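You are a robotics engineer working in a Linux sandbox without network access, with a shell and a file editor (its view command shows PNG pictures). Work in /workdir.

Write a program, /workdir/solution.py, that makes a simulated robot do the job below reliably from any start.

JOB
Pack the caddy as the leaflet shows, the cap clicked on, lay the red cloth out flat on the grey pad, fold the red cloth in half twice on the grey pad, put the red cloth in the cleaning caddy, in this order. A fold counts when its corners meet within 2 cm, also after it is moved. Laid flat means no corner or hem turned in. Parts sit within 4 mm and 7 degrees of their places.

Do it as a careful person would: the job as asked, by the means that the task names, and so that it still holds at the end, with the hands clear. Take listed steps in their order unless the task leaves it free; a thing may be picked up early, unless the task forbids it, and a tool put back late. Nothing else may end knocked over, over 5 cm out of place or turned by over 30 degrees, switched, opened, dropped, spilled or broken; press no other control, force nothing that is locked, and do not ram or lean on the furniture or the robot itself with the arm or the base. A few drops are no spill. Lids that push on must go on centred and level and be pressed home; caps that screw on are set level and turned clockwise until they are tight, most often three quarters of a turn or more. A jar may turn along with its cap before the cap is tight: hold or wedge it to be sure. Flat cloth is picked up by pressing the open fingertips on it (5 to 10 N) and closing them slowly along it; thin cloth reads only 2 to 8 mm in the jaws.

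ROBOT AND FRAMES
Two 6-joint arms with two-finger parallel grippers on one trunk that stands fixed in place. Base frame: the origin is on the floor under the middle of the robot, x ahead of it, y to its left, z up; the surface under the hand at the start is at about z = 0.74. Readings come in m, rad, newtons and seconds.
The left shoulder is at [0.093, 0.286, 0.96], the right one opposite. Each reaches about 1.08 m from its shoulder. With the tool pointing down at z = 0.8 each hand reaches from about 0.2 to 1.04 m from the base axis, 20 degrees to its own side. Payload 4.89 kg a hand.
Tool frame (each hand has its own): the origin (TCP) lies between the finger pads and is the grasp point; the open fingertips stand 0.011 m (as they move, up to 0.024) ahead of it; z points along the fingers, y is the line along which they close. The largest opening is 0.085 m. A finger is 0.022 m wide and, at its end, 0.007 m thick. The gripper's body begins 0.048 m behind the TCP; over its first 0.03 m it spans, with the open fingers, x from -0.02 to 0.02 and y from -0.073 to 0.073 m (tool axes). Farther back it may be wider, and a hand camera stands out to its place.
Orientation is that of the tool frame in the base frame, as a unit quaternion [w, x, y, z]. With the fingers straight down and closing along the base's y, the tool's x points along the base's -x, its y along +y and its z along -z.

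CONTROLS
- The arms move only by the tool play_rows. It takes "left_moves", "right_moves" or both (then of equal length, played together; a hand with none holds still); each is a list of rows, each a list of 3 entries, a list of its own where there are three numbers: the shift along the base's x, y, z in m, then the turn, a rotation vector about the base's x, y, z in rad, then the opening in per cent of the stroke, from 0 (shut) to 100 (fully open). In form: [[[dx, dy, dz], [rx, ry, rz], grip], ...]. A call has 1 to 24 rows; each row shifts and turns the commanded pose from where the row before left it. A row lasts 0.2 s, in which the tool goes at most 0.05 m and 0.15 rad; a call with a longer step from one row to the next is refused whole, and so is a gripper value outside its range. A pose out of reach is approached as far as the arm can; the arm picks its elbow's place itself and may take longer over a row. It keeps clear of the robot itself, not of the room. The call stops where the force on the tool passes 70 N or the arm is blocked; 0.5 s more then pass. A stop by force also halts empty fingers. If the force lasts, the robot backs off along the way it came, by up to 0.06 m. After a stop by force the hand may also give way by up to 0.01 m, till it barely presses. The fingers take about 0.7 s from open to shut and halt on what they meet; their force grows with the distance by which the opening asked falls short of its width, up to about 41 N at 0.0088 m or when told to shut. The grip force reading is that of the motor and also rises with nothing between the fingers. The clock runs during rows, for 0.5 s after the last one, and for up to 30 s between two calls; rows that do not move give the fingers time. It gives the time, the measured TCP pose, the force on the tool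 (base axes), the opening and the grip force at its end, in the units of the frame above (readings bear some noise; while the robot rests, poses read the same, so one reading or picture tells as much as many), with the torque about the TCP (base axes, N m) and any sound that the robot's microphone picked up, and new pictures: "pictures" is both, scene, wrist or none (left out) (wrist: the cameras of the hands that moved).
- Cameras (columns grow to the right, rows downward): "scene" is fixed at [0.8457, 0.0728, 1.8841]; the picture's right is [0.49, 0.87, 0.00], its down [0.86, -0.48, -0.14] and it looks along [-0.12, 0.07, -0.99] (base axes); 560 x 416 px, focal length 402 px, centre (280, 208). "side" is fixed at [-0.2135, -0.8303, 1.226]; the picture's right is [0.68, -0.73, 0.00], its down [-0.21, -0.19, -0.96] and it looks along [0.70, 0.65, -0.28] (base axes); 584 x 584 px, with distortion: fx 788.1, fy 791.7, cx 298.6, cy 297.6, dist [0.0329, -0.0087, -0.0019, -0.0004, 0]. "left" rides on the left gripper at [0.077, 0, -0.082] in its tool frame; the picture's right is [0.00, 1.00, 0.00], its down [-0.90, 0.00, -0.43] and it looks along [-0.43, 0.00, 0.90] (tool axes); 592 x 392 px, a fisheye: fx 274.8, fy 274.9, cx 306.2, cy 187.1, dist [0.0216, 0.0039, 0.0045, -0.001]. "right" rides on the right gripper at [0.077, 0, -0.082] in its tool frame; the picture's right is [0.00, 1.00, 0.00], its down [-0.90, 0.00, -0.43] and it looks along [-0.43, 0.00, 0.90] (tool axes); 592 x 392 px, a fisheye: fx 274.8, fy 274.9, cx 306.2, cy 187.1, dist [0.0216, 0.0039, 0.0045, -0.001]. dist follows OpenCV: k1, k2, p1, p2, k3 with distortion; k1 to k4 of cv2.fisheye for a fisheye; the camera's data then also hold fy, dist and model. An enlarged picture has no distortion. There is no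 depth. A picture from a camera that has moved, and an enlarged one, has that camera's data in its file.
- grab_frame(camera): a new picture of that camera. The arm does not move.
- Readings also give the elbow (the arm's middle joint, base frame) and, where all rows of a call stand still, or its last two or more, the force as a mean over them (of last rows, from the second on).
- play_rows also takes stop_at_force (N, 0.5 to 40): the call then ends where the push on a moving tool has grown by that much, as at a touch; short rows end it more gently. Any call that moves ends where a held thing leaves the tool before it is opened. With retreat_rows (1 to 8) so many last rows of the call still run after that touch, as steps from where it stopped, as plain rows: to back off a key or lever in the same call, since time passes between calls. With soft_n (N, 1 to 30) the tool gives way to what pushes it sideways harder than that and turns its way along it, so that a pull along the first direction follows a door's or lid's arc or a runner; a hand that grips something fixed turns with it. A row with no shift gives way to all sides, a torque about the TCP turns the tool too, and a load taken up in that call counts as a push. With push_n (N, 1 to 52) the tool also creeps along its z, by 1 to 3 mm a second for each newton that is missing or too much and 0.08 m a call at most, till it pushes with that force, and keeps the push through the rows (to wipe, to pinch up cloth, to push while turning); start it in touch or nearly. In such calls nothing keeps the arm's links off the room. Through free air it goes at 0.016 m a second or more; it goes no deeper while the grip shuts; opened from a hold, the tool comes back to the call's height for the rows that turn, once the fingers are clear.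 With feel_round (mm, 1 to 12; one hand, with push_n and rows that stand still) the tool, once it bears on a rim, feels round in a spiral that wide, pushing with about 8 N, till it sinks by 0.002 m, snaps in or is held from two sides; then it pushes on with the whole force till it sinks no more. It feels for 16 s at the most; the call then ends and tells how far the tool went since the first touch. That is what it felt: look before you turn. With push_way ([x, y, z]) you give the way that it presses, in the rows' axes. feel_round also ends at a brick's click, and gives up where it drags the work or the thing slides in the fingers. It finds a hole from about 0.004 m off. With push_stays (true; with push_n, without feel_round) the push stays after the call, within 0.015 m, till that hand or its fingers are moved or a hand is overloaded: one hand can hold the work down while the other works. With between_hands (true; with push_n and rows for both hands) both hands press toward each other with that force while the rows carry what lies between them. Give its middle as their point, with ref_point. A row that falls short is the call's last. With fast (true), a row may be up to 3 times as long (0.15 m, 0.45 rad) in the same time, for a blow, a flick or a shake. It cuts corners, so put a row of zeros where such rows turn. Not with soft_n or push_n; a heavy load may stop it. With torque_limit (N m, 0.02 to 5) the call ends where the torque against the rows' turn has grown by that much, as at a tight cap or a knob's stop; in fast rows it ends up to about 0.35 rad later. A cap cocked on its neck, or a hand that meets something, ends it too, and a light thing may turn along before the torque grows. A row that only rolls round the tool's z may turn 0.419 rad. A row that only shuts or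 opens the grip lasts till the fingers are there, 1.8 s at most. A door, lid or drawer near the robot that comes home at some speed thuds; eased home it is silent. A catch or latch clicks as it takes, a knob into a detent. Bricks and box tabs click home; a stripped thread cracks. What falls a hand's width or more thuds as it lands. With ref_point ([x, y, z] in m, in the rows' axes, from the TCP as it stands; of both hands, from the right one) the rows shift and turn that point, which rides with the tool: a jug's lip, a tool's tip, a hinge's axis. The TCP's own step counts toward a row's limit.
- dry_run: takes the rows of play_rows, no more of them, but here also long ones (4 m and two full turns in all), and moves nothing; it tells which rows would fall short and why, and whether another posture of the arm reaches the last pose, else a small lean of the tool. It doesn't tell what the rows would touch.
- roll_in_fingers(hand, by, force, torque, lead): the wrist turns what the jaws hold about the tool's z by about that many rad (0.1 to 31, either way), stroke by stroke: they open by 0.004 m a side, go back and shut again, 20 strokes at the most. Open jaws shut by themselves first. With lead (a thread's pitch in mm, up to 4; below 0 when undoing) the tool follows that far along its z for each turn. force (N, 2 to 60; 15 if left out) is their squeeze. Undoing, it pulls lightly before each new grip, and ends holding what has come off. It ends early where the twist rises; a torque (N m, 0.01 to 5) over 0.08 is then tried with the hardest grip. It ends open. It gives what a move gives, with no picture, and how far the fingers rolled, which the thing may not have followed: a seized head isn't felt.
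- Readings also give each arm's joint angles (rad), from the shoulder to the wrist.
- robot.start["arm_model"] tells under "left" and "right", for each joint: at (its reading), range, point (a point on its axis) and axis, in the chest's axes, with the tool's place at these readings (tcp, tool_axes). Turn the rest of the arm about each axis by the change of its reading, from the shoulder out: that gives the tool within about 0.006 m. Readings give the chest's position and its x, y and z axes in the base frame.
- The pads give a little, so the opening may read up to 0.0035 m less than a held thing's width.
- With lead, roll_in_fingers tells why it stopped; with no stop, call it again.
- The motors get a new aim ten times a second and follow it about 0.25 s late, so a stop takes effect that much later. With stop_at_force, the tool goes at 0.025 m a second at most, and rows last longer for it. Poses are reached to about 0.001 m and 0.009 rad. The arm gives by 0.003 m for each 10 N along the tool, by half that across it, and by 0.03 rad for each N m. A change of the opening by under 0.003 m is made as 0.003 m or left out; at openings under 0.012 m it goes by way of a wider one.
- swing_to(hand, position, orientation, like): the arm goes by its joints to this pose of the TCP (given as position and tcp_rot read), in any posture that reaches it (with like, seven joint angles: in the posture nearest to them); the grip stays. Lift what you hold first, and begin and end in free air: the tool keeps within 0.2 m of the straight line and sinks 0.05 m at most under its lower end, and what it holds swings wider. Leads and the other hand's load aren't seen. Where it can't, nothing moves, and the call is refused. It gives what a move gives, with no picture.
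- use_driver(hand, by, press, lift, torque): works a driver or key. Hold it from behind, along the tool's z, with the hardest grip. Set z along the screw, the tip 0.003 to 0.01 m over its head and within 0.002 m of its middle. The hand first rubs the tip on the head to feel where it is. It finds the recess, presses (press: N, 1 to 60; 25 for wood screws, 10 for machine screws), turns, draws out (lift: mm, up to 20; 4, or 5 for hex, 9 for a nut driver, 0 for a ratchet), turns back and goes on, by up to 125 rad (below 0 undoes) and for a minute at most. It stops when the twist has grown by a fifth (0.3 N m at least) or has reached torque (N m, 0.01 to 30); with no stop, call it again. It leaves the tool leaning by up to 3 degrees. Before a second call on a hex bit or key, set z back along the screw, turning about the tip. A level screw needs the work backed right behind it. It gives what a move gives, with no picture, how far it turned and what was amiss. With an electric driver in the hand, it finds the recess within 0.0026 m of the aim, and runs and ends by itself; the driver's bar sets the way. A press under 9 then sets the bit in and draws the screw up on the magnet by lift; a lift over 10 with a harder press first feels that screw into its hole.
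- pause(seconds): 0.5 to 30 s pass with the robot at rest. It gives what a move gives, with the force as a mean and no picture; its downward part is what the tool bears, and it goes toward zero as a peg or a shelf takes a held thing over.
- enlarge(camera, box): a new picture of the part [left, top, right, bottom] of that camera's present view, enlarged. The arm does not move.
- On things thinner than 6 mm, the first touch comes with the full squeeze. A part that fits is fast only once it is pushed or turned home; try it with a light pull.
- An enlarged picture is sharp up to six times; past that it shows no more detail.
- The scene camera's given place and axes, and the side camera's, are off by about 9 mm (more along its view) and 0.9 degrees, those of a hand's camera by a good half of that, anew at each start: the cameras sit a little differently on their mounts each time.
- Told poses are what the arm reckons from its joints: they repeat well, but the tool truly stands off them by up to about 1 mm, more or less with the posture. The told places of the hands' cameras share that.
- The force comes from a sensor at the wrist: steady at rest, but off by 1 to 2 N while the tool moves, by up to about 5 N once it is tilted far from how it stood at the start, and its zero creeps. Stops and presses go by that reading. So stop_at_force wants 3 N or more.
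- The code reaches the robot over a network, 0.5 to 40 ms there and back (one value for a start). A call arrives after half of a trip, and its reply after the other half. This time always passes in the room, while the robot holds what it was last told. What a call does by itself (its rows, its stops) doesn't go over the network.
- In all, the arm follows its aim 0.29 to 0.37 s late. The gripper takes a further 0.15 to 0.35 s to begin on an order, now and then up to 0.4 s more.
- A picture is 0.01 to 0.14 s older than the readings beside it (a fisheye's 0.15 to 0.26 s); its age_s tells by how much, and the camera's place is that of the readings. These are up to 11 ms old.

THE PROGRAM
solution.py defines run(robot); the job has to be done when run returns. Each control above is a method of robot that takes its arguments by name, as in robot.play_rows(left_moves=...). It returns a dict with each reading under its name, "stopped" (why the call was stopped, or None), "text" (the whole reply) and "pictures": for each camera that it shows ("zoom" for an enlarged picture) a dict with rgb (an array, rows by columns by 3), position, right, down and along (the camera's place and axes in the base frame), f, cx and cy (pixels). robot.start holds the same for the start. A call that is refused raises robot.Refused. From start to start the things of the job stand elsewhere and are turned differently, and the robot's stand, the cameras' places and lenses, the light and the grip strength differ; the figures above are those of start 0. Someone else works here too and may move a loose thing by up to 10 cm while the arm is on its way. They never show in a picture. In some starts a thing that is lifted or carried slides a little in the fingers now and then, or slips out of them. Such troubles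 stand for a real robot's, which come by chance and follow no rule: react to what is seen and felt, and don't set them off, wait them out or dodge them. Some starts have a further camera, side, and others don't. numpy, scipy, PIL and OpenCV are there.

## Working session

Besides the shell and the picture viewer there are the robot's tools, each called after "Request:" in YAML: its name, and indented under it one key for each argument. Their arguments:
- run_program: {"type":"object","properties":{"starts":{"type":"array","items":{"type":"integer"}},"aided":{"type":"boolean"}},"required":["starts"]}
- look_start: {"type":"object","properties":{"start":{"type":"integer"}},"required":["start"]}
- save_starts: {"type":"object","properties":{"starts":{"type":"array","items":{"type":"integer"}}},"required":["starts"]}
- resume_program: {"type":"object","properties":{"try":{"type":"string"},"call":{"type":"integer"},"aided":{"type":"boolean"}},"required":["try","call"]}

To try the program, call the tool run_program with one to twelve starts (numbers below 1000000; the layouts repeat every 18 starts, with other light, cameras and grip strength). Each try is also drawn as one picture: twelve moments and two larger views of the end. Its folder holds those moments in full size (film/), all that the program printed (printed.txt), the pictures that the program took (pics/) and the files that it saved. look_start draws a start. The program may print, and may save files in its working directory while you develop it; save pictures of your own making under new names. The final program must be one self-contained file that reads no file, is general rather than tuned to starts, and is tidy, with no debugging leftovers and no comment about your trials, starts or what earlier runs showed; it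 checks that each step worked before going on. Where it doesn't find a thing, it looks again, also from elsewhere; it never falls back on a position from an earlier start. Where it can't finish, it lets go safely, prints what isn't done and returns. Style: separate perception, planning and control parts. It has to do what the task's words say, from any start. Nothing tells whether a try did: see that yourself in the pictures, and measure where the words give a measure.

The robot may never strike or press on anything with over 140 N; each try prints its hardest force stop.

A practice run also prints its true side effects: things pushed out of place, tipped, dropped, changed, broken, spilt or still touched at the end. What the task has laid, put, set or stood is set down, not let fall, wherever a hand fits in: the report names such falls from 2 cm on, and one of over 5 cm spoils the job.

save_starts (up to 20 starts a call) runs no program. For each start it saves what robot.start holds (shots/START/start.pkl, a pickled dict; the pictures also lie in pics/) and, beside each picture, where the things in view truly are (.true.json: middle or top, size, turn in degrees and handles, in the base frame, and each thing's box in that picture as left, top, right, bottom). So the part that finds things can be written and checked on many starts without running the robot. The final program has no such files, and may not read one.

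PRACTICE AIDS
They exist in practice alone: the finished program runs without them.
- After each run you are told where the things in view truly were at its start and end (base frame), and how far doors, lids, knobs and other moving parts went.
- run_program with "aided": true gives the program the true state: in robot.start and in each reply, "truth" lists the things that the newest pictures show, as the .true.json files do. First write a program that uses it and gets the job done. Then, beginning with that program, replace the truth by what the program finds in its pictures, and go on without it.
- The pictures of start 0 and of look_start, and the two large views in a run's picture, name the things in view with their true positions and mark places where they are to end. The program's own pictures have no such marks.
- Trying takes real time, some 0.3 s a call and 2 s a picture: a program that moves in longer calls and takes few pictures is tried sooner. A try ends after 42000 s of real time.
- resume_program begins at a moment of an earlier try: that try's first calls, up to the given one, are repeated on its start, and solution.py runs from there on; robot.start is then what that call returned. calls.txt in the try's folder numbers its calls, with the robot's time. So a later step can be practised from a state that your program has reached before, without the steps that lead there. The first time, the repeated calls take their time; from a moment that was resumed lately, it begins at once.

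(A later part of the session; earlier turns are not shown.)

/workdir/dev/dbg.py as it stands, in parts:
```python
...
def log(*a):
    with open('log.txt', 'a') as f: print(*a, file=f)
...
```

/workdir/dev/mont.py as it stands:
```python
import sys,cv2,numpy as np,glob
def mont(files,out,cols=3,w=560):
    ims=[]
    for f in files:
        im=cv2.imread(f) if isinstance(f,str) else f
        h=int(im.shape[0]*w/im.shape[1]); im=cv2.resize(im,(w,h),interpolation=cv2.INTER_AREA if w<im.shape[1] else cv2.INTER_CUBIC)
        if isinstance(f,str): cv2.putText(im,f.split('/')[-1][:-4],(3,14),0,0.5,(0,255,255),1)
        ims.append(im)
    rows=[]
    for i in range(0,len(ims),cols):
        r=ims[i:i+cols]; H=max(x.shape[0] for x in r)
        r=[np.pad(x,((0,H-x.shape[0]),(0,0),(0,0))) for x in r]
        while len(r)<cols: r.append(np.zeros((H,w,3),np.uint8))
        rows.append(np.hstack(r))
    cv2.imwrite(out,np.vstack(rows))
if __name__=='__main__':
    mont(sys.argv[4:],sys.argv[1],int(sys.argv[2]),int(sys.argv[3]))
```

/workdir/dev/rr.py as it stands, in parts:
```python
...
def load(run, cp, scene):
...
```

View /workdir/v/a.png

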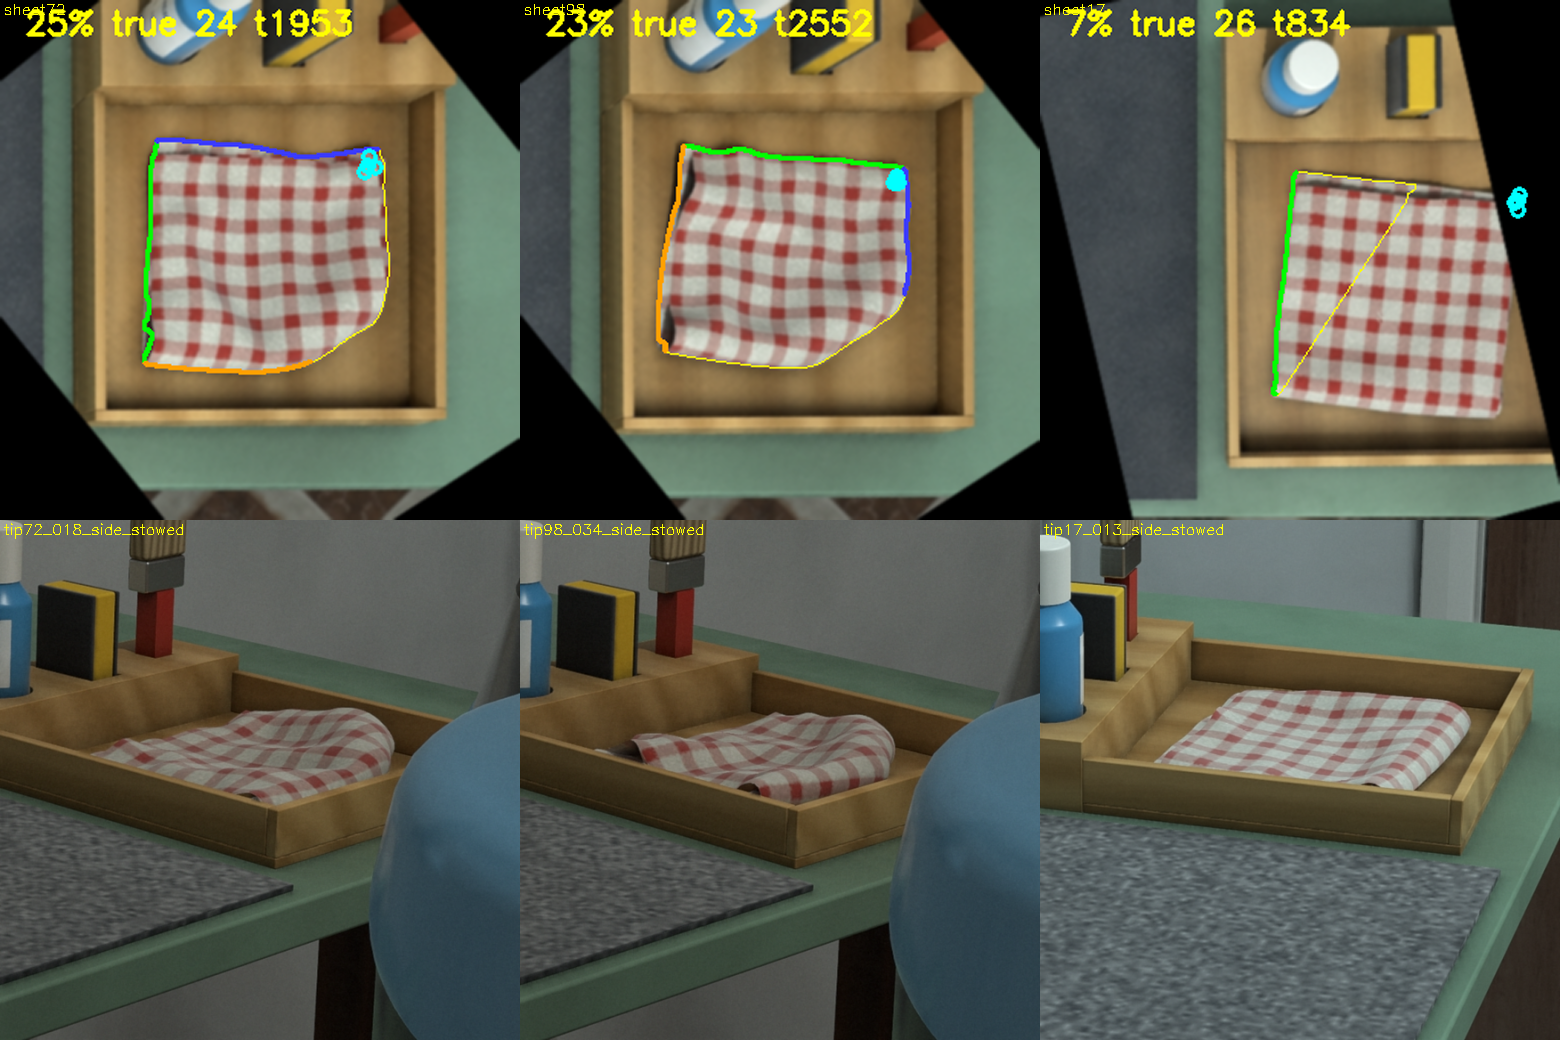

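```bash
cd /workdir/dev; python3 - <<'E'
import pickle,glob,numpy as np
np.set_printoptions(precision=3,suppress=True,linewidth=200)
for f in sorted(glob.glob('/workdir/runs/04[6-9]_*/cp_begin.pkl')):
    d=pickle.load(open(f,'rb')); o=np.array(d['outline'])
    print(f[14:26],d['pad'][0][:2],len(o),' | '.join('%.0f°:%.2f'%(np.degrees(np.arctan2(r[1],r[0])),r[2]) for r in o))
E
grep -n "def spot_table" -A40 src/30_fixtures.py; grep -n "def within" -A8 src/*.py
```

```text
047_start36/ [0.78  0.015] 13 -0°:-1.29 | 180°:0.59 | 135°:-0.01 | 90°:-0.61 | -45°:-1.23 | 45°:-1.33 | 53°:-1.25 | -162°:0.42 | -135°:0.08 | -99°:-0.45 | -117°:-0.19 | -90°:-0.58 | -81°:-0.76
047_start39/ [ 0.78  -0.035] 11 -0°:-1.29 | 180°:0.59 | 135°:0.02 | 90°:-0.56 | -121°:-0.16 | -7°:-1.35 | -90°:-0.63 | 45°:-1.30 | 86°:-0.64 | -162°:0.40 | -135°:0.04
047_start40/ [0.779 0.015] 15 180°:0.59 | 135°:-0.01 | -0°:-1.29 | 1°:-1.29 | 90°:-0.61 | 72°:-0.98 | -135°:0.01 | -90°:-0.58 | -45°:-1.15 | -79°:-0.77 | -8°:-1.23 | -9°:-1.23 | -28°:-1.20 | -31°:-1.19 | -28°:-1.20
047_start41/ [ 0.829 -0.084] 15 -0°:-1.34 | 101°:-0.38 | -0°:-1.34 | 180°:0.64 | 180°:0.64 | 87°:-0.57 | -45°:-1.41 | -90°:-0.68 | 90°:-0.52 | 89°:-0.53 | -135°:0.04 | -113°:-0.32 | -117°:-0.26 | -162°:0.43 | -146°:0.21
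047_start42/ [ 0.829 -0.085] 9 -0°:-1.34 | -119°:-0.25 | 180°:0.64 | 90°:-0.51 | 63°:-1.05 | -90°:-0.68 | -92°:-0.64 | 135°:0.10 | 153°:0.35
047_start43/ [0.782 0.015] 17 180°:0.59 | 135°:-0.01 | 90°:-0.61 | -176°:0.55 | -11°:-1.21 | -0°:-1.29 | -90°:-0.58 | 45°:-1.32 | -79°:-0.74 | -40°:-1.06 | -39°:-1.06 | -39°:-1.06 | -39°:-1.06 | 63°:-1.11 | 56°:-1.20 | -41°:-1.05 | -45°:-1.04
047_start44/ [ 0.781 -0.036] 14 -180°:0.59 | -0°:-1.29 | 0°:-1.29 | -107°:-0.33 | -113°:-0.24 | -1°:-1.30 | -90°:-0.64 | -89°:-0.66 | 180°:0.59 | 172°:0.51 | 86°:-0.64 | 90°:-0.56 | -36°:-1.39 | -27°:-1.41
047_start46/ [0.779 0.015] 14 -0°:-1.29 | 153°:0.26 | 90°:-0.61 | 88°:-0.65 | -1°:-1.29 | 180°:0.59 | 180°:0.59 | -129°:-0.01 | -79°:-0.80 | -90°:-0.58 | -47°:-1.23 | -40°:-1.30 | -99°:-0.45 | -117°:-0.19
047_start47/ [0.779 0.065] 13 -180°:0.59 | -135°:0.05 | -90°:-0.53 | -0°:-1.29 | 1°:-1.30 | -45°:-1.17 | 180°:0.59 | 178°:0.57 | 91°:-0.66 | -59°:-1.03 | -49°:-1.13 | 89°:-0.69 | 90°:-0.67
047_start48/ [ 0.779 -0.036] 10 -0°:-1.29 | 178°:0.58 | -0°:-1.29 | -95°:-0.58 | 180°:0.59 | 180°:0.59 | 90°:-0.56 | 89°:-0.57 | -90°:-0.64 | -91°:-0.62
047_start51/ [ 0.78  -0.135] 12 180°:0.59 | -0°:-1.29 | 91°:-0.45 | 135°:0.09 | -90°:-0.73 | -27°:-1.43 | 90°:-0.47 | 88°:-0.52 | -176°:0.54 | -131°:-0.13 | -18°:-1.41 | -21°:-1.41
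047_start53/ [ 0.831 -0.035] 17 180°:0.64 | -0°:-1.34 | 45°:-1.19 | -99°:-0.51 | -63°:-1.14 | -84°:-0.76 | 108°:-0.32 | 169°:0.53 | 90°:-0.56 | 89°:-0.58 | -90°:-0.64 | -91°:-0.63 | 14°:-1.23 | 13°:-1.23 | 13°:-1.23 | 11°:-1.24 | 13°:-1.23
048_start54/ [0.78  0.015] 18 -0°:-1.29 | 180°:0.59 | 90°:-0.61 | 135°:-0.01 | 171°:0.48 | 45°:-1.30 | -153°:0.32 | -127°:-0.03 | -99°:-0.45 | -49°:-1.13 | -72°:-0.88 | -56°:-1.06 | 50°:-1.25 | 49°:-1.25 | -90°:-0.59 | -92°:-0.56 | -45°:-1.17 | -47°:-1.15
048_start55/ [ 0.781 -0.135] 13 -0°:-1.29 | 90°:-0.47 | 88°:-0.50 | -171°:0.47 | -94°:-0.69 | -90°:-0.73 | 180°:0.59 | 178°:0.57 | 92°:-0.45 | 92°:-0.44 | -79°:-0.96 | -25°:-1.44 | -27°:-1.45
048_start56/ [ 0.781 -0.035] 20 -180°:0.59 | -90°:-0.63 | -0°:-1.29 | 0°:-1.29 | -45°:-1.27 | 180°:0.59 | 135°:0.02 | -113°:-0.28 | -124°:-0.10 | -162°:0.41 | -135°:0.06 | -18°:-1.38 | -42°:-1.30 | 91°:-0.56 | 90°:-0.57 | 45°:-1.23 | 59°:-1.05 | 58°:-1.07 | 57°:-1.08 | 56°:-1.09
048_start57/ [ 0.781 -0.035] 10 -0°:-1.29 | -2°:-1.31 | 180°:0.59 | 178°:0.58 | 90°:-0.56 | 87°:-0.62 | -90°:-0.63 | -120°:-0.18 | -162°:0.40 | -135°:0.04
048_start58/ [0.781 0.014] 11 180°:0.59 | -0°:-1.28 | -135°:0.01 | -90°:-0.58 | -6°:-1.24 | 92°:-0.58 | 135°:-0.01 | 90°:-0.61 | 88°:-0.66 | -4°:-1.23 | -4°:-1.23
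048_start59/ [ 0.83  -0.085] 9 90°:-0.51 | -34°:-1.43 | 180°:0.64 | 162°:0.45 | -0°:-1.34 | -169°:0.51 | -90°:-0.61 | 27°:-1.42 | 11°:-1.41
048_start61/ [0.779 0.014] 16 90°:-0.61 | -0°:-1.29 | 45°:-1.34 | -179°:0.59 | -166°:0.53 | -146°:0.30 | -45°:-1.19 | -90°:-0.58 | -84°:-0.67 | 180°:0.59 | 135°:-0.01 | -99°:-0.45 | -135°:0.12 | -63°:-0.94 | -65°:-0.92 | -64°:-0.93
048_start62/ [ 0.78  -0.035] 13 -180°:0.59 | -90°:-0.63 | -0°:-1.29 | 1°:-1.29 | -117°:-0.29 | -178°:0.57 | -45°:-1.30 | -54°:-1.21 | 180°:0.59 | 174°:0.53 | 91°:-0.56 | 88°:-0.60 | 90°:-0.57
048_start64/ [0.779 0.015] 14 180°:0.59 | 153°:0.26 | -0°:-1.29 | 14°:-1.38 | 90°:-0.61 | -53°:-1.07 | -58°:-1.00 | 41°:-1.34 | 45°:-1.31 | -153°:0.33 | -143°:0.21 | -85°:-0.66 | -99°:-0.46 | -90°:-0.58
048_start66/ [ 0.782 -0.035] 9 -90°:-0.63 | -0°:-1.29 | -180°:0.59 | 90°:-0.56 | -99°:-0.47 | 180°:0.59 | 153°:0.28 | -108°:-0.34 | -104°:-0.39
048_start68/ [0.78  0.065] 11 180°:0.59 | 90°:-0.66 | -111°:-0.28 | -90°:-0.53 | -0°:-1.29 | 2°:-1.31 | -5°:-1.24 | -9°:-1.26 | -6°:-1.24 | -5°:-1.24 | -5°:-1.24
048_start70/ [ 0.781 -0.034] 13 135°:0.02 | 90°:-0.56 | -143°:0.11 | -0°:-1.29 | 180°:0.59 | 180°:0.59 | -0°:-1.29 | 45°:-1.31 | -90°:-0.63 | -91°:-0.62 | -39°:-1.38 | -11°:-1.37 | -18°:-1.40
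049_start73/ [ 0.779 -0.135] 18 -180°:0.59 | -153°:0.21 | -0°:-1.29 | -49°:-1.22 | -90°:-0.73 | -81°:-0.88 | 180°:0.59 | 45°:-1.18 | 1°:-1.29 | -45°:-1.25 | -47°:-1.24 | 149°:0.31 | 53°:-1.08 | 54°:-1.07 | 93°:-0.43 | 90°:-0.47 | 133°:0.11 | 135°:0.14
049_start74/ [ 0.779 -0.034] 19 180°:0.59 | -179°:0.58 | 91°:-0.55 | 135°:0.02 | 45°:-1.26 | 90°:-0.57 | -56°:-1.15 | -90°:-0.63 | -2°:-1.28 | -3°:-1.28 | -28°:-1.32 | -0°:-1.29 | 1°:-1.29 | -34°:-1.31 | -30°:-1.32 | 67°:-0.96 | 68°:-0.94 | 72°:-0.89 | 69°:-0.93
049_start76/ [0.781 0.016] 19 -180°:0.59 | -176°:0.56 | -0°:-1.29 | 0°:-1.29 | -4°:-1.32 | -90°:-0.58 | -81°:-0.76 | -61°:-1.05 | 180°:0.59 | 162°:0.40 | 117°:-0.25 | 130°:-0.04 | 56°:-1.16 | 91°:-0.60 | 90°:-0.62 | -45°:-1.23 | -49°:-1.19 | 52°:-1.20 | 52°:-1.20
049_start78/ [ 0.831 -0.085] 14 180°:0.64 | -1°:-1.34 | -18°:-1.42 | 92°:-0.49 | -0°:-1.34 | 1°:-1.34 | 90°:-0.52 | 89°:-0.54 | -92°:-0.65 | -90°:-0.68 | -45°:-1.32 | -63°:-1.13 | 146°:0.28 | 117°:-0.15
049_start80/ [ 0.779 -0.035] 12 180°:0.59 | 117°:-0.24 | -0°:-1.29 | 0°:-1.29 | 90°:-0.56 | -149°:0.19 | -90°:-0.63 | -45°:-1.30 | 36°:-1.32 | 45°:-1.26 | -67°:-1.02 | -63°:-1.08
049_start81/ [ 0.78  -0.035] 18 -90°:-0.63 | 90°:-0.56 | -180°:0.59 | -173°:0.56 | -130°:-0.02 | -146°:0.24 | 180°:0.59 | 162°:0.39 | -0°:-1.29 | 1°:-1.28 | 45°:-1.21 | -45°:-1.21 | -63°:-0.97 | -65°:-0.94 | 32°:-1.28 | 33°:-1.28 | -67°:-0.92 | -67°:-0.92
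049_start82/ [0.78  0.014] 13 -0°:-1.29 | -180°:0.59 | 180°:0.59 | -137°:0.15 | -168°:0.54 | -49°:-1.16 | -90°:-0.58 | -85°:-0.66 | 104°:-0.45 | -66°:-0.93 | -65°:-0.94 | 88°:-0.66 | 90°:-0.61
049_start83/ [0.779 0.065] 10 180°:0.59 | -0°:-1.29 | -180°:0.59 | 90°:-0.67 | 88°:-0.71 | -123°:0.23 | -14°:-1.30 | -61°:-0.83 | -90°:-0.34 | -77°:-0.54
049_start85/ [ 0.779 -0.036] 15 -0°:-1.29 | 153°:0.28 | -49°:-1.19 | 180°:0.59 | 180°:0.59 | -0°:-1.29 | 90°:-0.56 | 89°:-0.58 | 52°:-1.08 | 51°:-1.09 | -153°:0.29 | -90°:-0.64 | -91°:-0.62 | -130°:-0.04 | -135°:0.04
049_start87/ [ 0.781 -0.136] 13 -0°:-1.29 | 180°:0.59 | 174°:0.54 | 90°:-0.46 | 88°:-0.50 | -95°:-0.66 | -117°:-0.30 | -41°:-1.38 | -45°:-1.36 | -90°:-0.73 | -79°:-0.95 | -127°:-0.13 | -124°:-0.18
049_start88/ [ 0.78  -0.035] 14 -180°:0.59 | -90°:-0.63 | 90°:-0.56 | -0°:-1.29 | 2°:-1.30 | -145°:0.20 | -45°:-1.26 | 180°:0.59 | 135°:0.02 | -162°:0.42 | -153°:0.32 | -74°:-0.86 | -69°:-0.94 | -71°:-0.91
049_start89/ [ 0.83  -0.036] 12 -90°:-0.63 | 180°:0.64 | 174°:0.59 | 90°:-0.56 | 89°:-0.57 | -40°:-1.33 | -82°:-0.77 | -0°:-1.25 | 6°:-1.19 | 8°:-1.20 | 6°:-1.19 | 6°:-1.19
155:def spot_table(view, pad):
156-    """The outline of the green table, as far as the view shows it or the pad lies on it."""
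157-    plan = Plan(at_height(WORK_AREA[0], pad.p[2] - Pad.THICKNESS), WORK_AREA[1], 0.005)
158-    green = Colours(plan.picture(view)).green & plan.seen(view)
159-    green = cv2.morphologyEx(green.astype(np.uint8), cv2.MORPH_OPEN, np.ones((5, 5)))
160-    labels, _ = ndimage.label(green)
161-    large = np.flatnonzero(np.bincount(labels.ravel()) * plan.step ** 2 > 0.02)
162-    under_pad = pad.apply((Pad.SIDE / 2 + 0.008) * np.array(brick((-1, 1), (-1, 1), (0,))))
163-    return ConvexHull(np.vstack([plan.points[np.isin(labels, large) & (labels > 0)], under_pad])[:, :2]).equations
164-
165-
166-def within(outline, points, margin=0.0):
167-    return (np.asarray(points)[..., :2] @ outline[:, :2].T + outline[:, 2] < margin).all(-1)
168-
169-
170-def spot_heap(view, table, outline):
171-    """A box round the cloth, however it lies."""
172-    plan = Plan(at_height(WORK_AREA[0], table + 0.015), WORK_AREA[1], 0.005)
173-    pink = Colours(plan.picture(view)).rosy & plan.seen(view) & within(outline, plan.points, -0.01)
174-    labels, _ = ndimage.label(cv2.morphologyEx(pink.astype(np.uint8), cv2.MORPH_CLOSE, np.ones((7, 7))))
175-    sizes = np.bincount(labels.ravel(), minlength=2)[1:]
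176-    if sizes.max() * plan.step ** 2 < 0.003:
177-        return None
178-    cells = np.argwhere(labels == 1 + sizes.argmax())[:, ::-1].astype(np.float32)
179-    middle, size, angle = cv2.minAreaRect(cells)
180-    return Box(Pose(at_height(plan.point(middle), table + 0.03), turn(UP * math.radians(angle))),
181-               np.append(np.array(size) * plan.step, 0.06))
src/30_fixtures.py:166:def within(outline, points, margin=0.0):
src/30_fixtures.py-167-    return (np.asarray(points)[..., :2] @ outline[:, :2].T + outline[:, 2] < margin).all(-1)
src/30_fixtures.py-168-
src/30_fixtures.py-169-
src/30_fixtures.py-170-def spot_heap(view, table, outline):
src/30_fixtures.py-171-    """A box round the cloth, however it lies."""
src/30_fixtures.py-172-    plan = Plan(at_height(WORK_AREA[0], table + 0.015), WORK_AREA[1], 0.005)
src/30_fixtures.py-173-    pink = Colours(plan.picture(view)).rosy & plan.seen(view) & within(outline, plan.points, -0.01)
src/30_fixtures.py-174-    labels, _ = ndimage.label(cv2.morphologyEx(pink.astype(np.uint8), cv2.MORPH_CLOSE, np.ones((7, 7))))
```

```bash
cd /workdir/dev; ls ../runs/049_start83/pics | head -8; cat rr.py; sed -n 1,154p src/30_fixtures.py
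```

```text
000_left.json
000_left.png
000_right.json
000_right.png
000_scene.json
000_scene.png
000_side.json
000_side.png
"""offline room from a run folder"""
from tools import *
def load(run, cp, scene):
    d=pickle.load(open(f'/workdir/runs/{run}/cp_{cp}.pkl','rb')); P=lambda n: loadpic(f'/workdir/runs/{run}/pics/{n}')
    cam=Camera('scene',P('000_scene')); p,R,g=d['cams']['scene']; cam.correction=Pose(p,R); cam.gains=g
    room=Room(); room.pad=Pose(*d['pad']); room.outline=d['outline']; room.brink=d['brink']
    if 'caddy' in d: room.caddy=Pose(*d['caddy'])
    room.packed={p for p in PARTS if p.name in d['packed']}
    V=lambda n: View(cam,P(n))
    room.leaflet=spot_leaflet(V(scene),room.pad)
    return room,V
# ======================================================================================
# Perception: the pad, the caddy and the leaflet
# ======================================================================================

TABLE_HEIGHT = 0.74
WORK_AREA = ((0.9, 0.0, TABLE_HEIGHT), (0.9, 1.7))


def best_rectangle(plan, inside, around, size, yaws):
    """The level pose of a rectangle that is full of one mask and ringed by another."""
    reach = int(np.hypot(*size) / 2 / plan.step) + 8
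    grid = np.stack(np.meshgrid(*[np.arange(-reach, reach + 1)] * 2), -1) * plan.step
    best = (-1.0, None)
    for yaw in yaws:
        beyond = (np.abs(grid @ turn(UP * yaw)[:2, :2]) - np.array(size) / 2).max(-1)
        body, ring = beyond < 0, (beyond > 0) & (beyond < 0.015)
        score = sum(share * cv2.filter2D(mask.astype(np.float32), -1,
                                         (kernel / kernel.sum()).astype(np.float32),
                                         borderType=cv2.BORDER_CONSTANT)
                    for share, mask, kernel in ((0.6, inside, body), (0.4, around, ring)))
        _, top, _, cell = cv2.minMaxLoc(score)
        if top > best[0]:
            best = (top, Pose(plan.point(cell), turn(UP * yaw)))
    return best


class Pad:
    """The grey pad; its frame lies in the middle of its top."""

    SIDE, THICKNESS = 0.356, 0.004

    @classmethod
    def edges(cls, eye):
        edges = Edges.frame(np.zeros(3), [cls.SIDE] * 2, NOT_GREEN, 0.008)
        flank_shows = ((eye - edges.points) * edges.outward).sum(1) > 0
        edges.points[flank_shows, 2] = -cls.THICKNESS
        return edges

    @classmethod
    def spot(cls, view):
        plan = Plan(*WORK_AREA, 0.005)
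        colours = Colours(plan.picture(view))
        score, pose = best_rectangle(plan, colours.dark & plan.seen(view), colours.green,
                                     [cls.SIDE] * 2, np.radians(np.arange(-45, 45, 3)))
        return pose.raised(cls.THICKNESS) if score > 0.6 else None


def calibrate(pad, views, pad_doubt, height_doubt=1e-5):
    """Fits the pad's pose, and the way each camera sits on its mount, to views of the pad.

    Returns the pose and, for each view, the share of the pad's outline that fits."""
    cameras = list({v.camera.name: v.camera for v in views}.values())
    before = {c.name: c.correction for c in cameras}
    doubt = np.concatenate([[pad_doubt, pad_doubt, height_doubt, 4 * pad_doubt]] + [
        [0.004] * 3 + [0.008] * 3 if c.name in HANDS else [0.01] * 3 + [0.02] * 3 for c in cameras])

    def unpack(x):
        return (pad.nudged(np.array([x[0], x[1], x[2], 0, 0, x[3]])),
                {c.name: before[c.name].nudged(x[4 + 6 * i:10 + 6 * i])
                 for i, c in enumerate(cameras)})

    def misses(x):
        pose, corrections = unpack(x)
        return np.concatenate([m.misses(pose, m.view.told @ corrections[m.view.camera.name])
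                               for m in matches])

    x, pose = np.zeros(len(doubt)), pad
    for reach in (0.022, 0.014, 0.008, 0.004, 0.003):
        matches = [Matches(v, pose, Pad.edges(pose.inverse().apply(v.pose.p)), reach) for v in views]
        x = solve(misses, doubt, x, 0.4 * reach)
        pose, corrections = unpack(x)
        for camera in cameras:
            camera.correction = corrections[camera.name]
    return pose, [(np.abs(m.misses(pose)) < 0.0012).sum() / max(m.tried, 1) for m in matches]


def aim_camera(view, seen, true):
    """Turns the view's camera on its mount so that what it saw at one point lies at another."""
    a, b = (unit(view.pose.inverse().apply(p)) for p in (seen, true))
    view.camera.correction = view.camera.correction @ Pose(np.zeros(3), turn(np.cross(a, b)))


class Caddy:
    """The caddy; its frame lies under its middle, with x toward the block of sockets."""

    SIZE, BLOCK, HEIGHT = (0.28, 0.224), 0.07, 0.042
    WALL, WALL_HEIGHT, FLOOR, SOCKET_DEPTH = 0.007, 0.028, 0.006, 0.034
    TRAY_MIDDLE = np.array([-0.031, 0.0, FLOOR])
    ROUND_SOCKET = np.array([0.105, 0.068, HEIGHT])
    WIDE_SOCKET = np.array([0.105, -0.003, HEIGHT])
    SMALL_SOCKET = np.array([0.105, -0.072, HEIGHT])

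    @classmethod
    def edges(cls, eye):
        edges = (Edges.ring(cls.ROUND_SOCKET, 0.022, BRIGHT, inward=True)
                 + Edges.frame(cls.WIDE_SOCKET, (0.047, 0.027), BRIGHT, 0.003, inward=True)
                 + Edges.frame(cls.SMALL_SOCKET, (0.018, 0.018), BRIGHT, 0.002, inward=True))
        top = Edges.frame(np.array([0.105, 0.0, cls.HEIGHT]), (cls.BLOCK, cls.SIZE[1]), WOODEN)
        top = top.only((top.outward[:, 0] > -0.5) & (((eye - top.points) * top.outward).sum(1) < 0))
        foot = Edges.frame(np.zeros(3), cls.SIZE, WOODEN, 0.008)
        return edges + top + foot.only(((eye - foot.points) * foot.outward).sum(1) > 0.02)

    @classmethod
    def spot(cls, view, table):
        plan = Plan(at_height(WORK_AREA[0], table + 0.025), WORK_AREA[1], 0.005)
        colours = Colours(plan.picture(view))
        score, pose = best_rectangle(plan, colours.wood, ~colours.wood, cls.SIZE,
                                     np.radians(np.arange(-90, 90, 4)))
        if score < 0.65:
            return None
        guesses = [Pose(at_height(pose.p, table), pose.R @ turn(UP * a)) for a in np.arange(4) * math.pi / 2]
        return max((cls.refine(g, [view], 0.02) for g in guesses), key=lambda fit: fit[1])[0]

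    @classmethod
    def refine(cls, pose, views, reach=0.005):
        return fit_pose(cls, pose, views, [reach, reach, 0.0007, 0, 0, 4 * reach],
                        [r for r in (0.02, 0.01, 0.005, 0.0025, 0.0015) if r <= reach])

    @classmethod
    def boxes(cls, pose):
        (length, width), wall, high = cls.SIZE, cls.WALL, cls.WALL_HEIGHT
        shapes = [((0.105, 0, cls.HEIGHT / 2), (cls.BLOCK, width, cls.HEIGHT)),
                  (((wall - length) / 2, 0, high / 2), (wall, width, high)),
                  ((0, (width - wall) / 2, high / 2), (length, wall, high)),
                  ((0, (wall - width) / 2, high / 2), (length, wall, high))]
        return [Box(pose @ Pose(middle), size) for middle, size in shapes]


def spot_leaflet(view, pad):
    """A box round the leaflet, which leans back from its lower edge behind the pad."""
    plan = Plan(pad.apply([0.3, 0.0, -Pad.THICKNESS]), (0.4, 1.1), 0.004)
    colours = Colours(plan.picture(view))
    white = colours.grey & (colours.level > 1.45 * np.median(colours.level[colours.green]))
    white = cv2.morphologyEx(white.astype(np.uint8), cv2.MORPH_CLOSE, np.ones((3, 3)))
    labels, count = ndimage.label(white)
    sizes = np.bincount(labels.ravel(), minlength=2)[1:]
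    foot, yaw, width = pad.apply([Pad.SIDE / 2, 0.0, 0.0]), 0.0, 0.7
    if count and sizes.max() * plan.step ** 2 > 0.01:
        sheet = labels == 1 + sizes.argmax()
        rows = np.flatnonzero(sheet.any(1))
        front = plan.point(np.column_stack([sheet[rows].argmax(1), rows]))
        best = 0
        for angle in np.radians(np.arange(-35, 36, 1.0)):
            depth = front @ heading(angle)
            near = depth < np.sort(depth)[4] + 0.007
            if near.sum() > max(best, 40):
                best, side = near.sum(), front[near] @ heading(angle + math.pi / 2)
                foot = (np.sort(depth)[4] * heading(angle)
                        + (side.min() + side.max()) / 2 * heading(angle + math.pi / 2))
                yaw, width = angle, np.ptp(side) + 0.02
    leaning = Pose(at_height(foot, plan.z), turn(UP * yaw) @ turn([0.0, 0.55, 0.0]))
    return Box(leaning @ Pose([0.05, 0.0, 0.16]), (0.1, width, 0.38))
```

```bash
cd /workdir/dev; ls ../runs/049_start83/pics | grep scene.png | head -3; f=$(ls ../runs/049_start83/pics/*scene.png | sed -n 2p); g=$(ls ../runs/049_start89/pics/*scene.png | sed -n 2p);  python3 mont.py ../v/a.png 2 700 $f $g; grep -n "class Colours" -A32 src/20_camera.py; cat tools.py
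```

```text
000_scene.png
003_scene.png
060_scene.png
142:class Colours:
143-    """Masks of the colours that occur, by hue alone where that tells them apart."""
144-
145-    def __init__(self, rgb):
146-        logs = np.log(rgb + 2.0)
147-        red, blue = logs[..., 0] - logs[..., 1], logs[..., 2] - logs[..., 1]
148-        self.level = rgb.mean(-1)
149-        self.redness = red
150-        self.green = (red < -0.15) & (red > -0.5) & (blue < -0.05) & (blue > -0.3)
151-        self.blue = (blue > 0.12) & (red < -0.35)
152-        self.yellow = (blue < -0.85) & (red > 0.0)
153-        self.wood = (red > 0.06) & (red < 0.5) & (blue < -0.22) & (blue > -0.85)
154-        self.red = (red > 0.6) & (blue > -0.3)
155-        self.pink = (red > 0.17) & (blue > -0.2)
156-        self.rosy = (red > 0.1) & (blue > -0.2)
157-        self.grey = (np.abs(red + 0.01) < 0.13) & (blue > -0.11) & (blue < 0.25)
158-        ground = np.median(self.level[self.green]) if self.green.sum() > 50 else self.level.mean()
159-        self.white = self.grey & (self.level > 1.05 * ground)
160-        self.dark = self.grey & ~self.white
161-
162-
163-class Plan:
164-    """A square grid on a level plane, onto which pictures are laid as seen from above."""
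165-
166-    def __init__(self, centre, size, step):
167-        counts = np.round(np.broadcast_to(size, 2) / step).astype(int)
168-        self.step, self.z = step, centre[2]
169-        self.origin = np.array(centre[:2]) - (counts - 1) * step / 2
170-        self.cells = np.stack(np.meshgrid(np.arange(counts[0]), np.arange(counts[1])), -1)
171-        self.points = self.point(self.cells)
172-
173-    def point(self, cells):
174-        flat = self.origin + np.asarray(cells, float) * self.step
import sys,pickle,json,glob; sys.path.insert(0,'/workdir/dev')
from lib import *
from mont import mont
np.set_printoptions(precision=4, suppress=True, linewidth=150)
def loadpic(p):
    p=p[:-4] if p.endswith('.png') else p
    d=json.load(open(p+'.json')); d['rgb']=cv2.imread(p+'.png')[...,::-1].copy(); return d
def pic(r): return next(iter(r['pictures'].values()))
def DD(s): return pickle.load(open(f'/workdir/runs/008_start{s}/D.pkl','rb'))
def truth(reading, name, key='centre'):
    for t in reading.get('truth', []):
        if t['name'] == name and key in t: return t
def show(ims,cols=3,w=560,out='/workdir/v/a.png'): mont([np.ascontiguousarray(i[...,::-1]) if i.ndim==3 else cv2.cvtColor(i,cv2.COLOR_GRAY2BGR) for i in ims],out,cols,w)
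class FakeRig:
    def __init__(s,start):
        s.arms={h:ArmModel(start['arm_model'][h],np.array(start['chest position'])) for h in HANDS}
        s.cams={n:Camera(n,p,s.pose(start,n) if n in HANDS else None) for n,p in start['pictures'].items()}
    def pose(s,r,h):
        w,x,y,z=r[h+'_tcp_rot']; return Pose(r[h+'_position'],Rotation.from_quat([x,y,z,w]).as_matrix())
    def view(s,cam,r,gap=0.085):
        p=pic(r) if 'pictures' in r else r
        if cam in HANDS:
            tool=told_pose(p)@s.cams[cam].mount.inverse(); b=hand_balls(gap); b=b[b[:,0]<0.05]
            return View(s.cams[cam],p,np.column_stack([tool.apply(b[:,:3]),b[:,3]+0.002]))
        return View(s.cams[cam],p)
def draw(view,pose,edges,im=None,col=(255,0,255),k=1):
    im=np.clip(view.rgb*1.3,0,255).astype(np.uint8) if im is None else im
    if im.shape[1]==view.rgb.shape[1] and k>1: im=cv2.resize(im,None,fx=k,fy=k,interpolation=cv2.INTER_CUBIC)
    P=pose.apply(edges.points); P=P[view.shows(P)]
    for u in view.project(P): cv2.circle(im,tuple((((u+0.5)*k-0.5)*16).astype(int)),14,col,-1,cv2.LINE_AA,4)
    return im
def calib(s):
    D=DD(s); R=FakeRig(D['start'])
    views=[R.view(h,D[h+k]) for h in HANDS for k in '01234' if h+k in D]
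    pad=Pad.spot(R.view('right',D['right3']))
    p,sh=calibrate(pad,views,0.05)
    sc=R.view('scene',D['scene']); aim_camera(sc,Pad.spot(sc).p,p.p)
    p,sh2=calibrate(p,[R.view('scene',D['scene_pad'])],1e-5)
    return D,R,p,sh+sh2,views,pad
```

View /workdir/v/a.png

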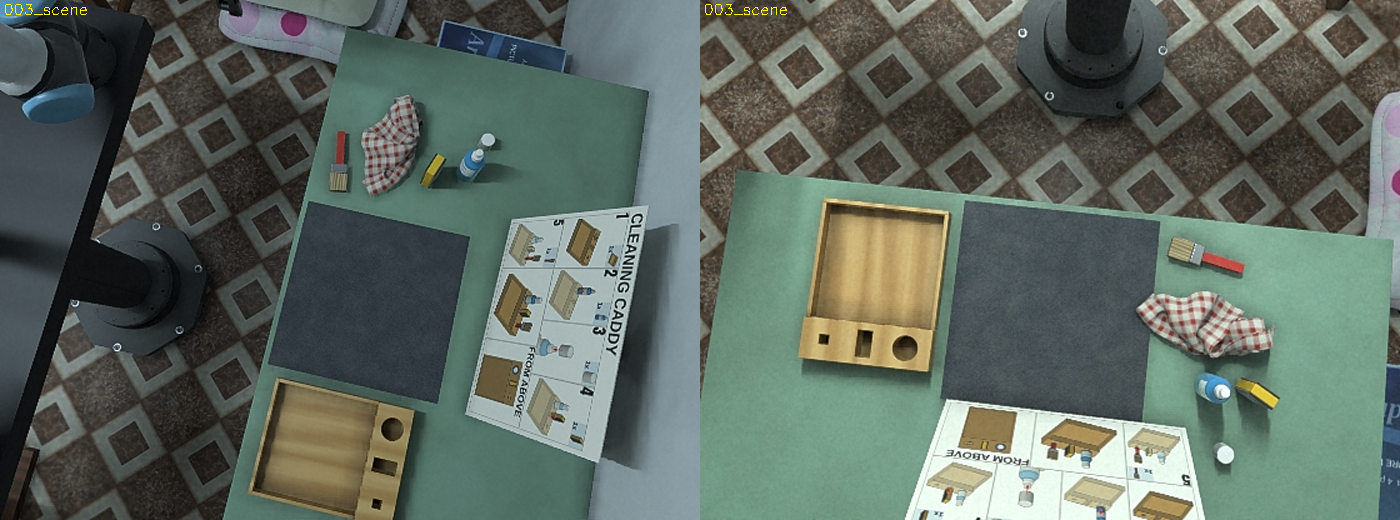

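```bash
cd /workdir/runs; cat > /workdir/dev/seq.py <<'E'
import sys,re
for l in open('/workdir/runs/%s/log.txt'%sys.argv[1]):
    if l.startswith('SHEET'):
        m=re.match(r'SHEET (\d+) +area (\S+) true (\S+) (\[.*\]) hems (\[.*\]) t(\d+)',l); print('\nS%s a%s t%s'%(m[1],m[2][1:],m[6]),end=' ')
    elif l.startswith('  QUAD') and 'len' in l: print(re.sub(r'\.|  +',' ',l[l.index('len'):].strip()).replace('  ',' '),end=' ')
    elif l.startswith('  PLAN'): print('PLAN'+('1' if l.count('yaw')==1 else '')+(' FLIP' if 'FLIP' in l else ''),end=' ')
    elif l.startswith('  HUNG'): print('span',l.split()[2],end=' ')
    elif l.startswith('  PINCHED'): print('p',re.findall(r'gap (\S+)',l),end=' ')
    elif l.startswith(('  SMOOTH','TROUBLE','CHECKPOINT','FOLD')): print(l.strip()[:90],end=' ')
E
python3 ../dev/seq.py 049_start76 | sed "s/'//g" | cut -c1-200
```

```text
CHECKPOINT begin t 75.6 pics 12 real 64 CHECKPOINT bottle t 124.5 pics 22 real 118 TROUBLE stopped in row 12 (left hand): the held thing left the tool; the commanded pose is CHECKPOINT cap t 292.6 pic
S1 a.157 t420 len [210 65 225 79 ] blunt [30 6 1 7 ] ragged 25 PLAN FLIP p [6.0, 2.8] span 0.213 
S3 a.035 t458 len [ 92 52 100 57 ] blunt [17 0 2 0 ] ragged 17 
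S4 a.271 t473 len [302 190 167 99 ] blunt [ 4 8 43 7 ] ragged 56 PLAN FLIP p [4.0, 2.8] span 0.225 
S6 a.099 t509 len [ 83 105 120 109 ] blunt [0 0 0 0 ] ragged 12 
S7 a.284 t526 len [245 131 262 114 ] blunt [11 8 25 36 ] ragged 32 PLAN FLIP p [2.8, 3.2] span 0.064 
S9 a.248 t588 len [266 109 226 94 ] blunt [ 1 13 4 35 ] ragged 29 PLAN p [4.0, 4.4] span 0.041 
S11 a.214 t628 len [151 167 140 113 ] blunt [23 1 8 0 ] ragged 16 
S12 a.365 t641 len [162 252 99 242 ] blunt [24 8 4 4 ] ragged 17 PLAN p [2.8, 2.8] span 0.077 
S14 a.113 t690 len [112 172 187 156 ] blunt [10 1 7 0 ] ragged 21 
S15 a.349 t705 len [215 148 239 158 ] blunt [48 10 21 0 ] ragged 39 PLAN p [2.4, 3.2] span 0.079 
S17 a.133 t751 len [ 4 226 294 388 ] blunt [22 26 6 0 ] ragged 17 
S18 a.384 t766 len [232 185 221 153 ] blunt [47 4 28 0 ] ragged 44 PLAN FLIP p [2.4, 7.2] span 0.099 
S20 a.164 t818 len [275 209 222 96 ] blunt [43 19 4 9 ] ragged 58 
S21 a.361 t832 len [289 163 112 253 ] blunt [42 9 0 5 ] ragged 46 PLAN p [3.2, 3.6] span 0.164 
S23 a.131 t874 len [152 139 243 95 ] blunt [11 8 0 1 ] ragged 29 
S24 a.371 t887 len [ 52 149 280 251 ] blunt [ 2 20 22 2 ] ragged 80 PLAN p [3.2, 4.4] span 0.122 
S26 a.119 t933 len [125 184 161 119 ] blunt [ 9 17 0 0 ] ragged 44 
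S27 a.420 t949 len [199 139 244 214 ] blunt [ 2 23 0 0 ] ragged 28 PLAN p [4.0, 4.4] span 0.119 
S29 a.101 t993 len [124 136 128 77 ] blunt [ 8 9 0 37 ] ragged 28 
S30 a.442 t1009 len [214 135 238 223 ] blunt [ 3 21 0 0 ] ragged 27 PLAN p [3.2, 4.0] span 0.117 
S32 a.105 t1054 len [124 147 136 69 ] blunt [ 6 4 1 31 ] ragged 25 
S33 a.440 t1070 len [217 141 243 217 ] blunt [ 3 21 0 0 ] ragged 26 PLAN p [3.2, 3.6] span 0.108 
S35 a.083 t1120 len [104 128 120 58 ] blunt [ 4 6 0 15 ] ragged 11 
S36 a.426 t1134 len [199 141 282 193 ] blunt [10 0 31 0 ] ragged 38 PLAN p [3.2, 4.0] span 0.263 
S38 a.229 t1177 len [ 96 167 135 189 ] blunt [17 17 0 0 ] ragged 38 
S39 a.484 t1194 len [209 162 382 220 ] blunt [32 33 0 11 ] ragged 32 PLAN FLIP p [2.8, 2.8] span 0.167 
S41 a.372 t1240 len [241 240 282 200 ] blunt [10 14 0 0 ] ragged 86 
S42 a.636 t1255 len [255 214 265 240 ] blunt [20 4 10 6 ] ragged 24 PLAN FLIP p [2.0, 3.2] span 0.194 
S44 a.497 t1300 len [273 242 281 239 ] blunt [18 4 0 0 ] ragged 102 
S45 a.584 t1316 len [286 175 268 195 ] blunt [21 8 0 0 ] ragged 14 
S46 a.958 t1347 len [287 292 287 300 ] blunt [17 4 22 11 ] ragged 18 PLAN p [2.0, 2.0] span 0.205 
S48 a.581 t1386 len [288 335 319 199 ] blunt [17 3 0 0 ] ragged 101 
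S49 a.691 t1399 len [288 205 291 213 ] blunt [16 3 0 0 ] ragged 12 
S50 a.979 t1431 len [290 295 295 297 ] blunt [16 2 24 6 ] ragged 17 SMOOTH right [ 0.9281 -0.1255  0.7461] [0.0249 0.006  0.0222 0.0075] 
S51 a.980 t1460 len [290 295 298 294 ] blunt [15 3 0 0 ] ragged 17 SMOOTH right [ 0.889  -0.0907  0.7461] [0.0227 0.0098 0.     0.0021] 
S52 a.862 t1487 len [291 260 295 257 ] blunt [15 4 0 0 ] ragged 10 PLAN FLIP p [2.0, 2.4] span 0.214 
S54 a.580 t1536 len [293 259 294 242 ] blunt [ 2 19 0 0 ] ragged 109 
S55 a.685 t1551 len [296 207 289 202 ] blunt [4 7 0 0 ] ragged 6 
S56 a.995 t1581 len [292 297 295 296 ] blunt [ 1 6 2 13 ] ragged 9 SMOOTH right [ 0.6322 -0.1286  0.7461] [0.007  0.0122 0.     0.0181] 
S57 a.996 t1609 len [295 298 294 294 ] blunt [1 8 2 9 ] ragged 8 SMOOTH right [ 0.6623 -0.0986  0.7461] [0.0071 0.0103 0.     0.0147] 
S58 a.988 t1637 len [295 296 295 291 ] blunt [ 2 10 1 9 ] ragged 14 PLAN FLIP p [2.8, 2.0] span 0.226 
S60 a.440 t1675 len [263 246 282 223 ] blunt [26 4 0 0 ] ragged 115 
S61 a.705 t1691 len [257 242 295 223 ] blunt [23 8 8 15 ] ragged 19 PLAN FLIP p [2.0, 3.2] span 0.216 
S63 a.508 t1727 len [293 245 290 210 ] blunt [6 3 0 0 ] ragged 95 
S64 a.601 t1741 len [292 197 293 164 ] blunt [6 3 0 0 ] ragged 6 
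S65 a.994 t1773 len [291 297 296 296 ] blunt [4 3 2 5 ] ragged 4 SMOOTH right [ 0.928  -0.1299  0.7461] [0.0102 0.0116 0.0005 0.0087] 
S66 a.985 t1801 len [290 296 296 292 ] blunt [3 3 3 5 ] ragged 4 CHECKPOINT flat t 1801.0 pics 179 real 5942 PLAN p [2.8, 2.4] 
S67 a.468 t1851 len [295 153 299 144 ] blunt [1 0 0 2 ] ragged 2 FOLD 1 pairs 01 290 12 18 23 293 30 5 02 299 13 285 CHECKPOINT fold1 t 1850.6 pics 180 real 6146 p [2.4] 
S68 a.247 t1869 len [158 149 161 143 ] blunt [1 0 2 2 ] ragged 7 
S69 a.251 t1891 len [149 147 145 149 ] blunt [4 2 0 2 ] ragged 3 
S70 a.251 t1891 len [149 147 145 149 ] blunt [4 2 0 2 ] ragged 3 FOLD 2 pairs 01 8 12 8 23 8 30 3 02 6 13 8 CHECKPOINT fold2 t 1890.9 pics 186 real 6311 
S71 a.200 t1912 len [149 115 147 119 ] blunt [3 1 0 0 ] ragged 3 p [4.4] 
S72 a.246 t1953 len [154 155 156 134 ] blunt [ 4 4 7 25 ] ragged 19 CHECKPOINT stowed t 1954.2 pics 195 real 6518 TROUBLE afresh the cloth has come out of its folds 
S73 a.246 t1954 len [154 155 156 134 ] blunt [ 4 4 7 25 ] ragged 19 PLAN p [1.6, 2.0] p [3.6, 2.0] span 0.070 
S75 a.264 t2021 len [215 126 201 117 ] blunt [20 5 16 24 ] ragged 24 PLAN FLIP p [2.0, 4.8] span 0.235 
S77 a.155 t2064 len [200 232 278 60 ] blunt [ 7 12 0 0 ] ragged 61 
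S78 a.419 t2079 len [300 218 262 115 ] blunt [25 19 0 0 ] ragged 41 PLAN FLIP p [2.4, 2.8] span 0.220 
S80 a.576 t2118 len [295 258 281 244 ] blunt [10 5 0 0 ] ragged 108 
S81 a.656 t2133 len [291 191 290 206 ] blunt [10 5 0 0 ] ragged 8 
S82 a.989 t2166 len [290 296 296 295 ] blunt [12 5 5 2 ] ragged 10 SMOOTH right [ 0.9262 -0.1261  0.7461] [0.026  0.0065 0.0043 0.0046] 
S83 a.984 t2194 len [292 293 298 290 ] blunt [7 5 0 0 ] ragged 5 SMOOTH right [ 0.8853 -0.091   0.7461] [0.0208 0.0066 0.     0.0021] 
S84 a.865 t2222 len [292 258 298 253 ] blunt [7 6 0 0 ] ragged 5 PLAN p [2.0, 2.4] span 0.232 
S86 a.440 t2263 len [294 208 285 204 ] blunt [10 6 0 0 ] ragged 99 
S87 a.638 t2278 len [294 191 291 191 ] blunt [7 5 0 0 ] ragged 6 PLAN FLIP p [2.0, 2.4] span 0.223 
S89 a.575 t2320 len [294 265 299 236 ] blunt [ 1 10 0 0 ] ragged 104 
S90 a.664 t2335 len [295 195 295 199 ] blunt [ 2 10 0 0 ] ragged 7 
S91 a.001 t2363 len [295 297 296 294 ] blunt [2 9 3 4 ] ragged 6 SMOOTH left [0.9264 0.1641 0.7461] [0.0076 0.0119 0.0016 0.009 ] 
S92 a.004 t2391 len [297 295 297 295 ] blunt [2 5 2 3 ] ragged 4 CHECKPOINT flat t 2391.4 pics 233 real 8107 PLAN p [2.4, 2.4] 
S93 a.474 t2443 len [298 147 302 147 ] blunt [1 0 0 3 ] ragged 2 FOLD 1 pairs 01 293 12 14 23 293 30 13 02 301 13 285 CHECKPOINT fold1 t 2443.3 pics 234 real 8385 p [2.4] 
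S94 a.237 t2462 len [154 144 159 142 ] blunt [1 0 2 3 ] ragged 13 
S95 a.236 t2484 len [138 150 141 145 ] blunt [1 1 2 1 ] ragged 4 
S96 a.236 t2484 len [138 150 141 145 ] blunt [1 1 2 1 ] ragged 4 FOLD 2 pairs 01 3 12 10 23 16 30 7 02 9 13 9 CHECKPOINT fold2 t 2484.1 pics 240 real 8624 
S97 a.190 t2506 len [139 119 140 117 ] blunt [2 1 0 0 ] ragged 4 p [5.6] 
S98 a.230 t2552 len [151 139 161 134 ] blunt [ 6 1 11 32 ] ragged 23 CHECKPOINT stowed t 2553.4 pics 249 real 8920 TROUBLE afresh the cloth has come out of its folds 
```

```bash
cd /workdir/dev; R=../runs/049_start76; python3 mont.py ../v/a.png 6 300 $(for n in 01 02 04 05 07 08 09 10 12 13 15 16 18 19 21 22 24 25 27 28 30 31 33 34 36 37 39 40 42 43; do echo $R/sheet$n.png; done)
```

```text
(no output)
```

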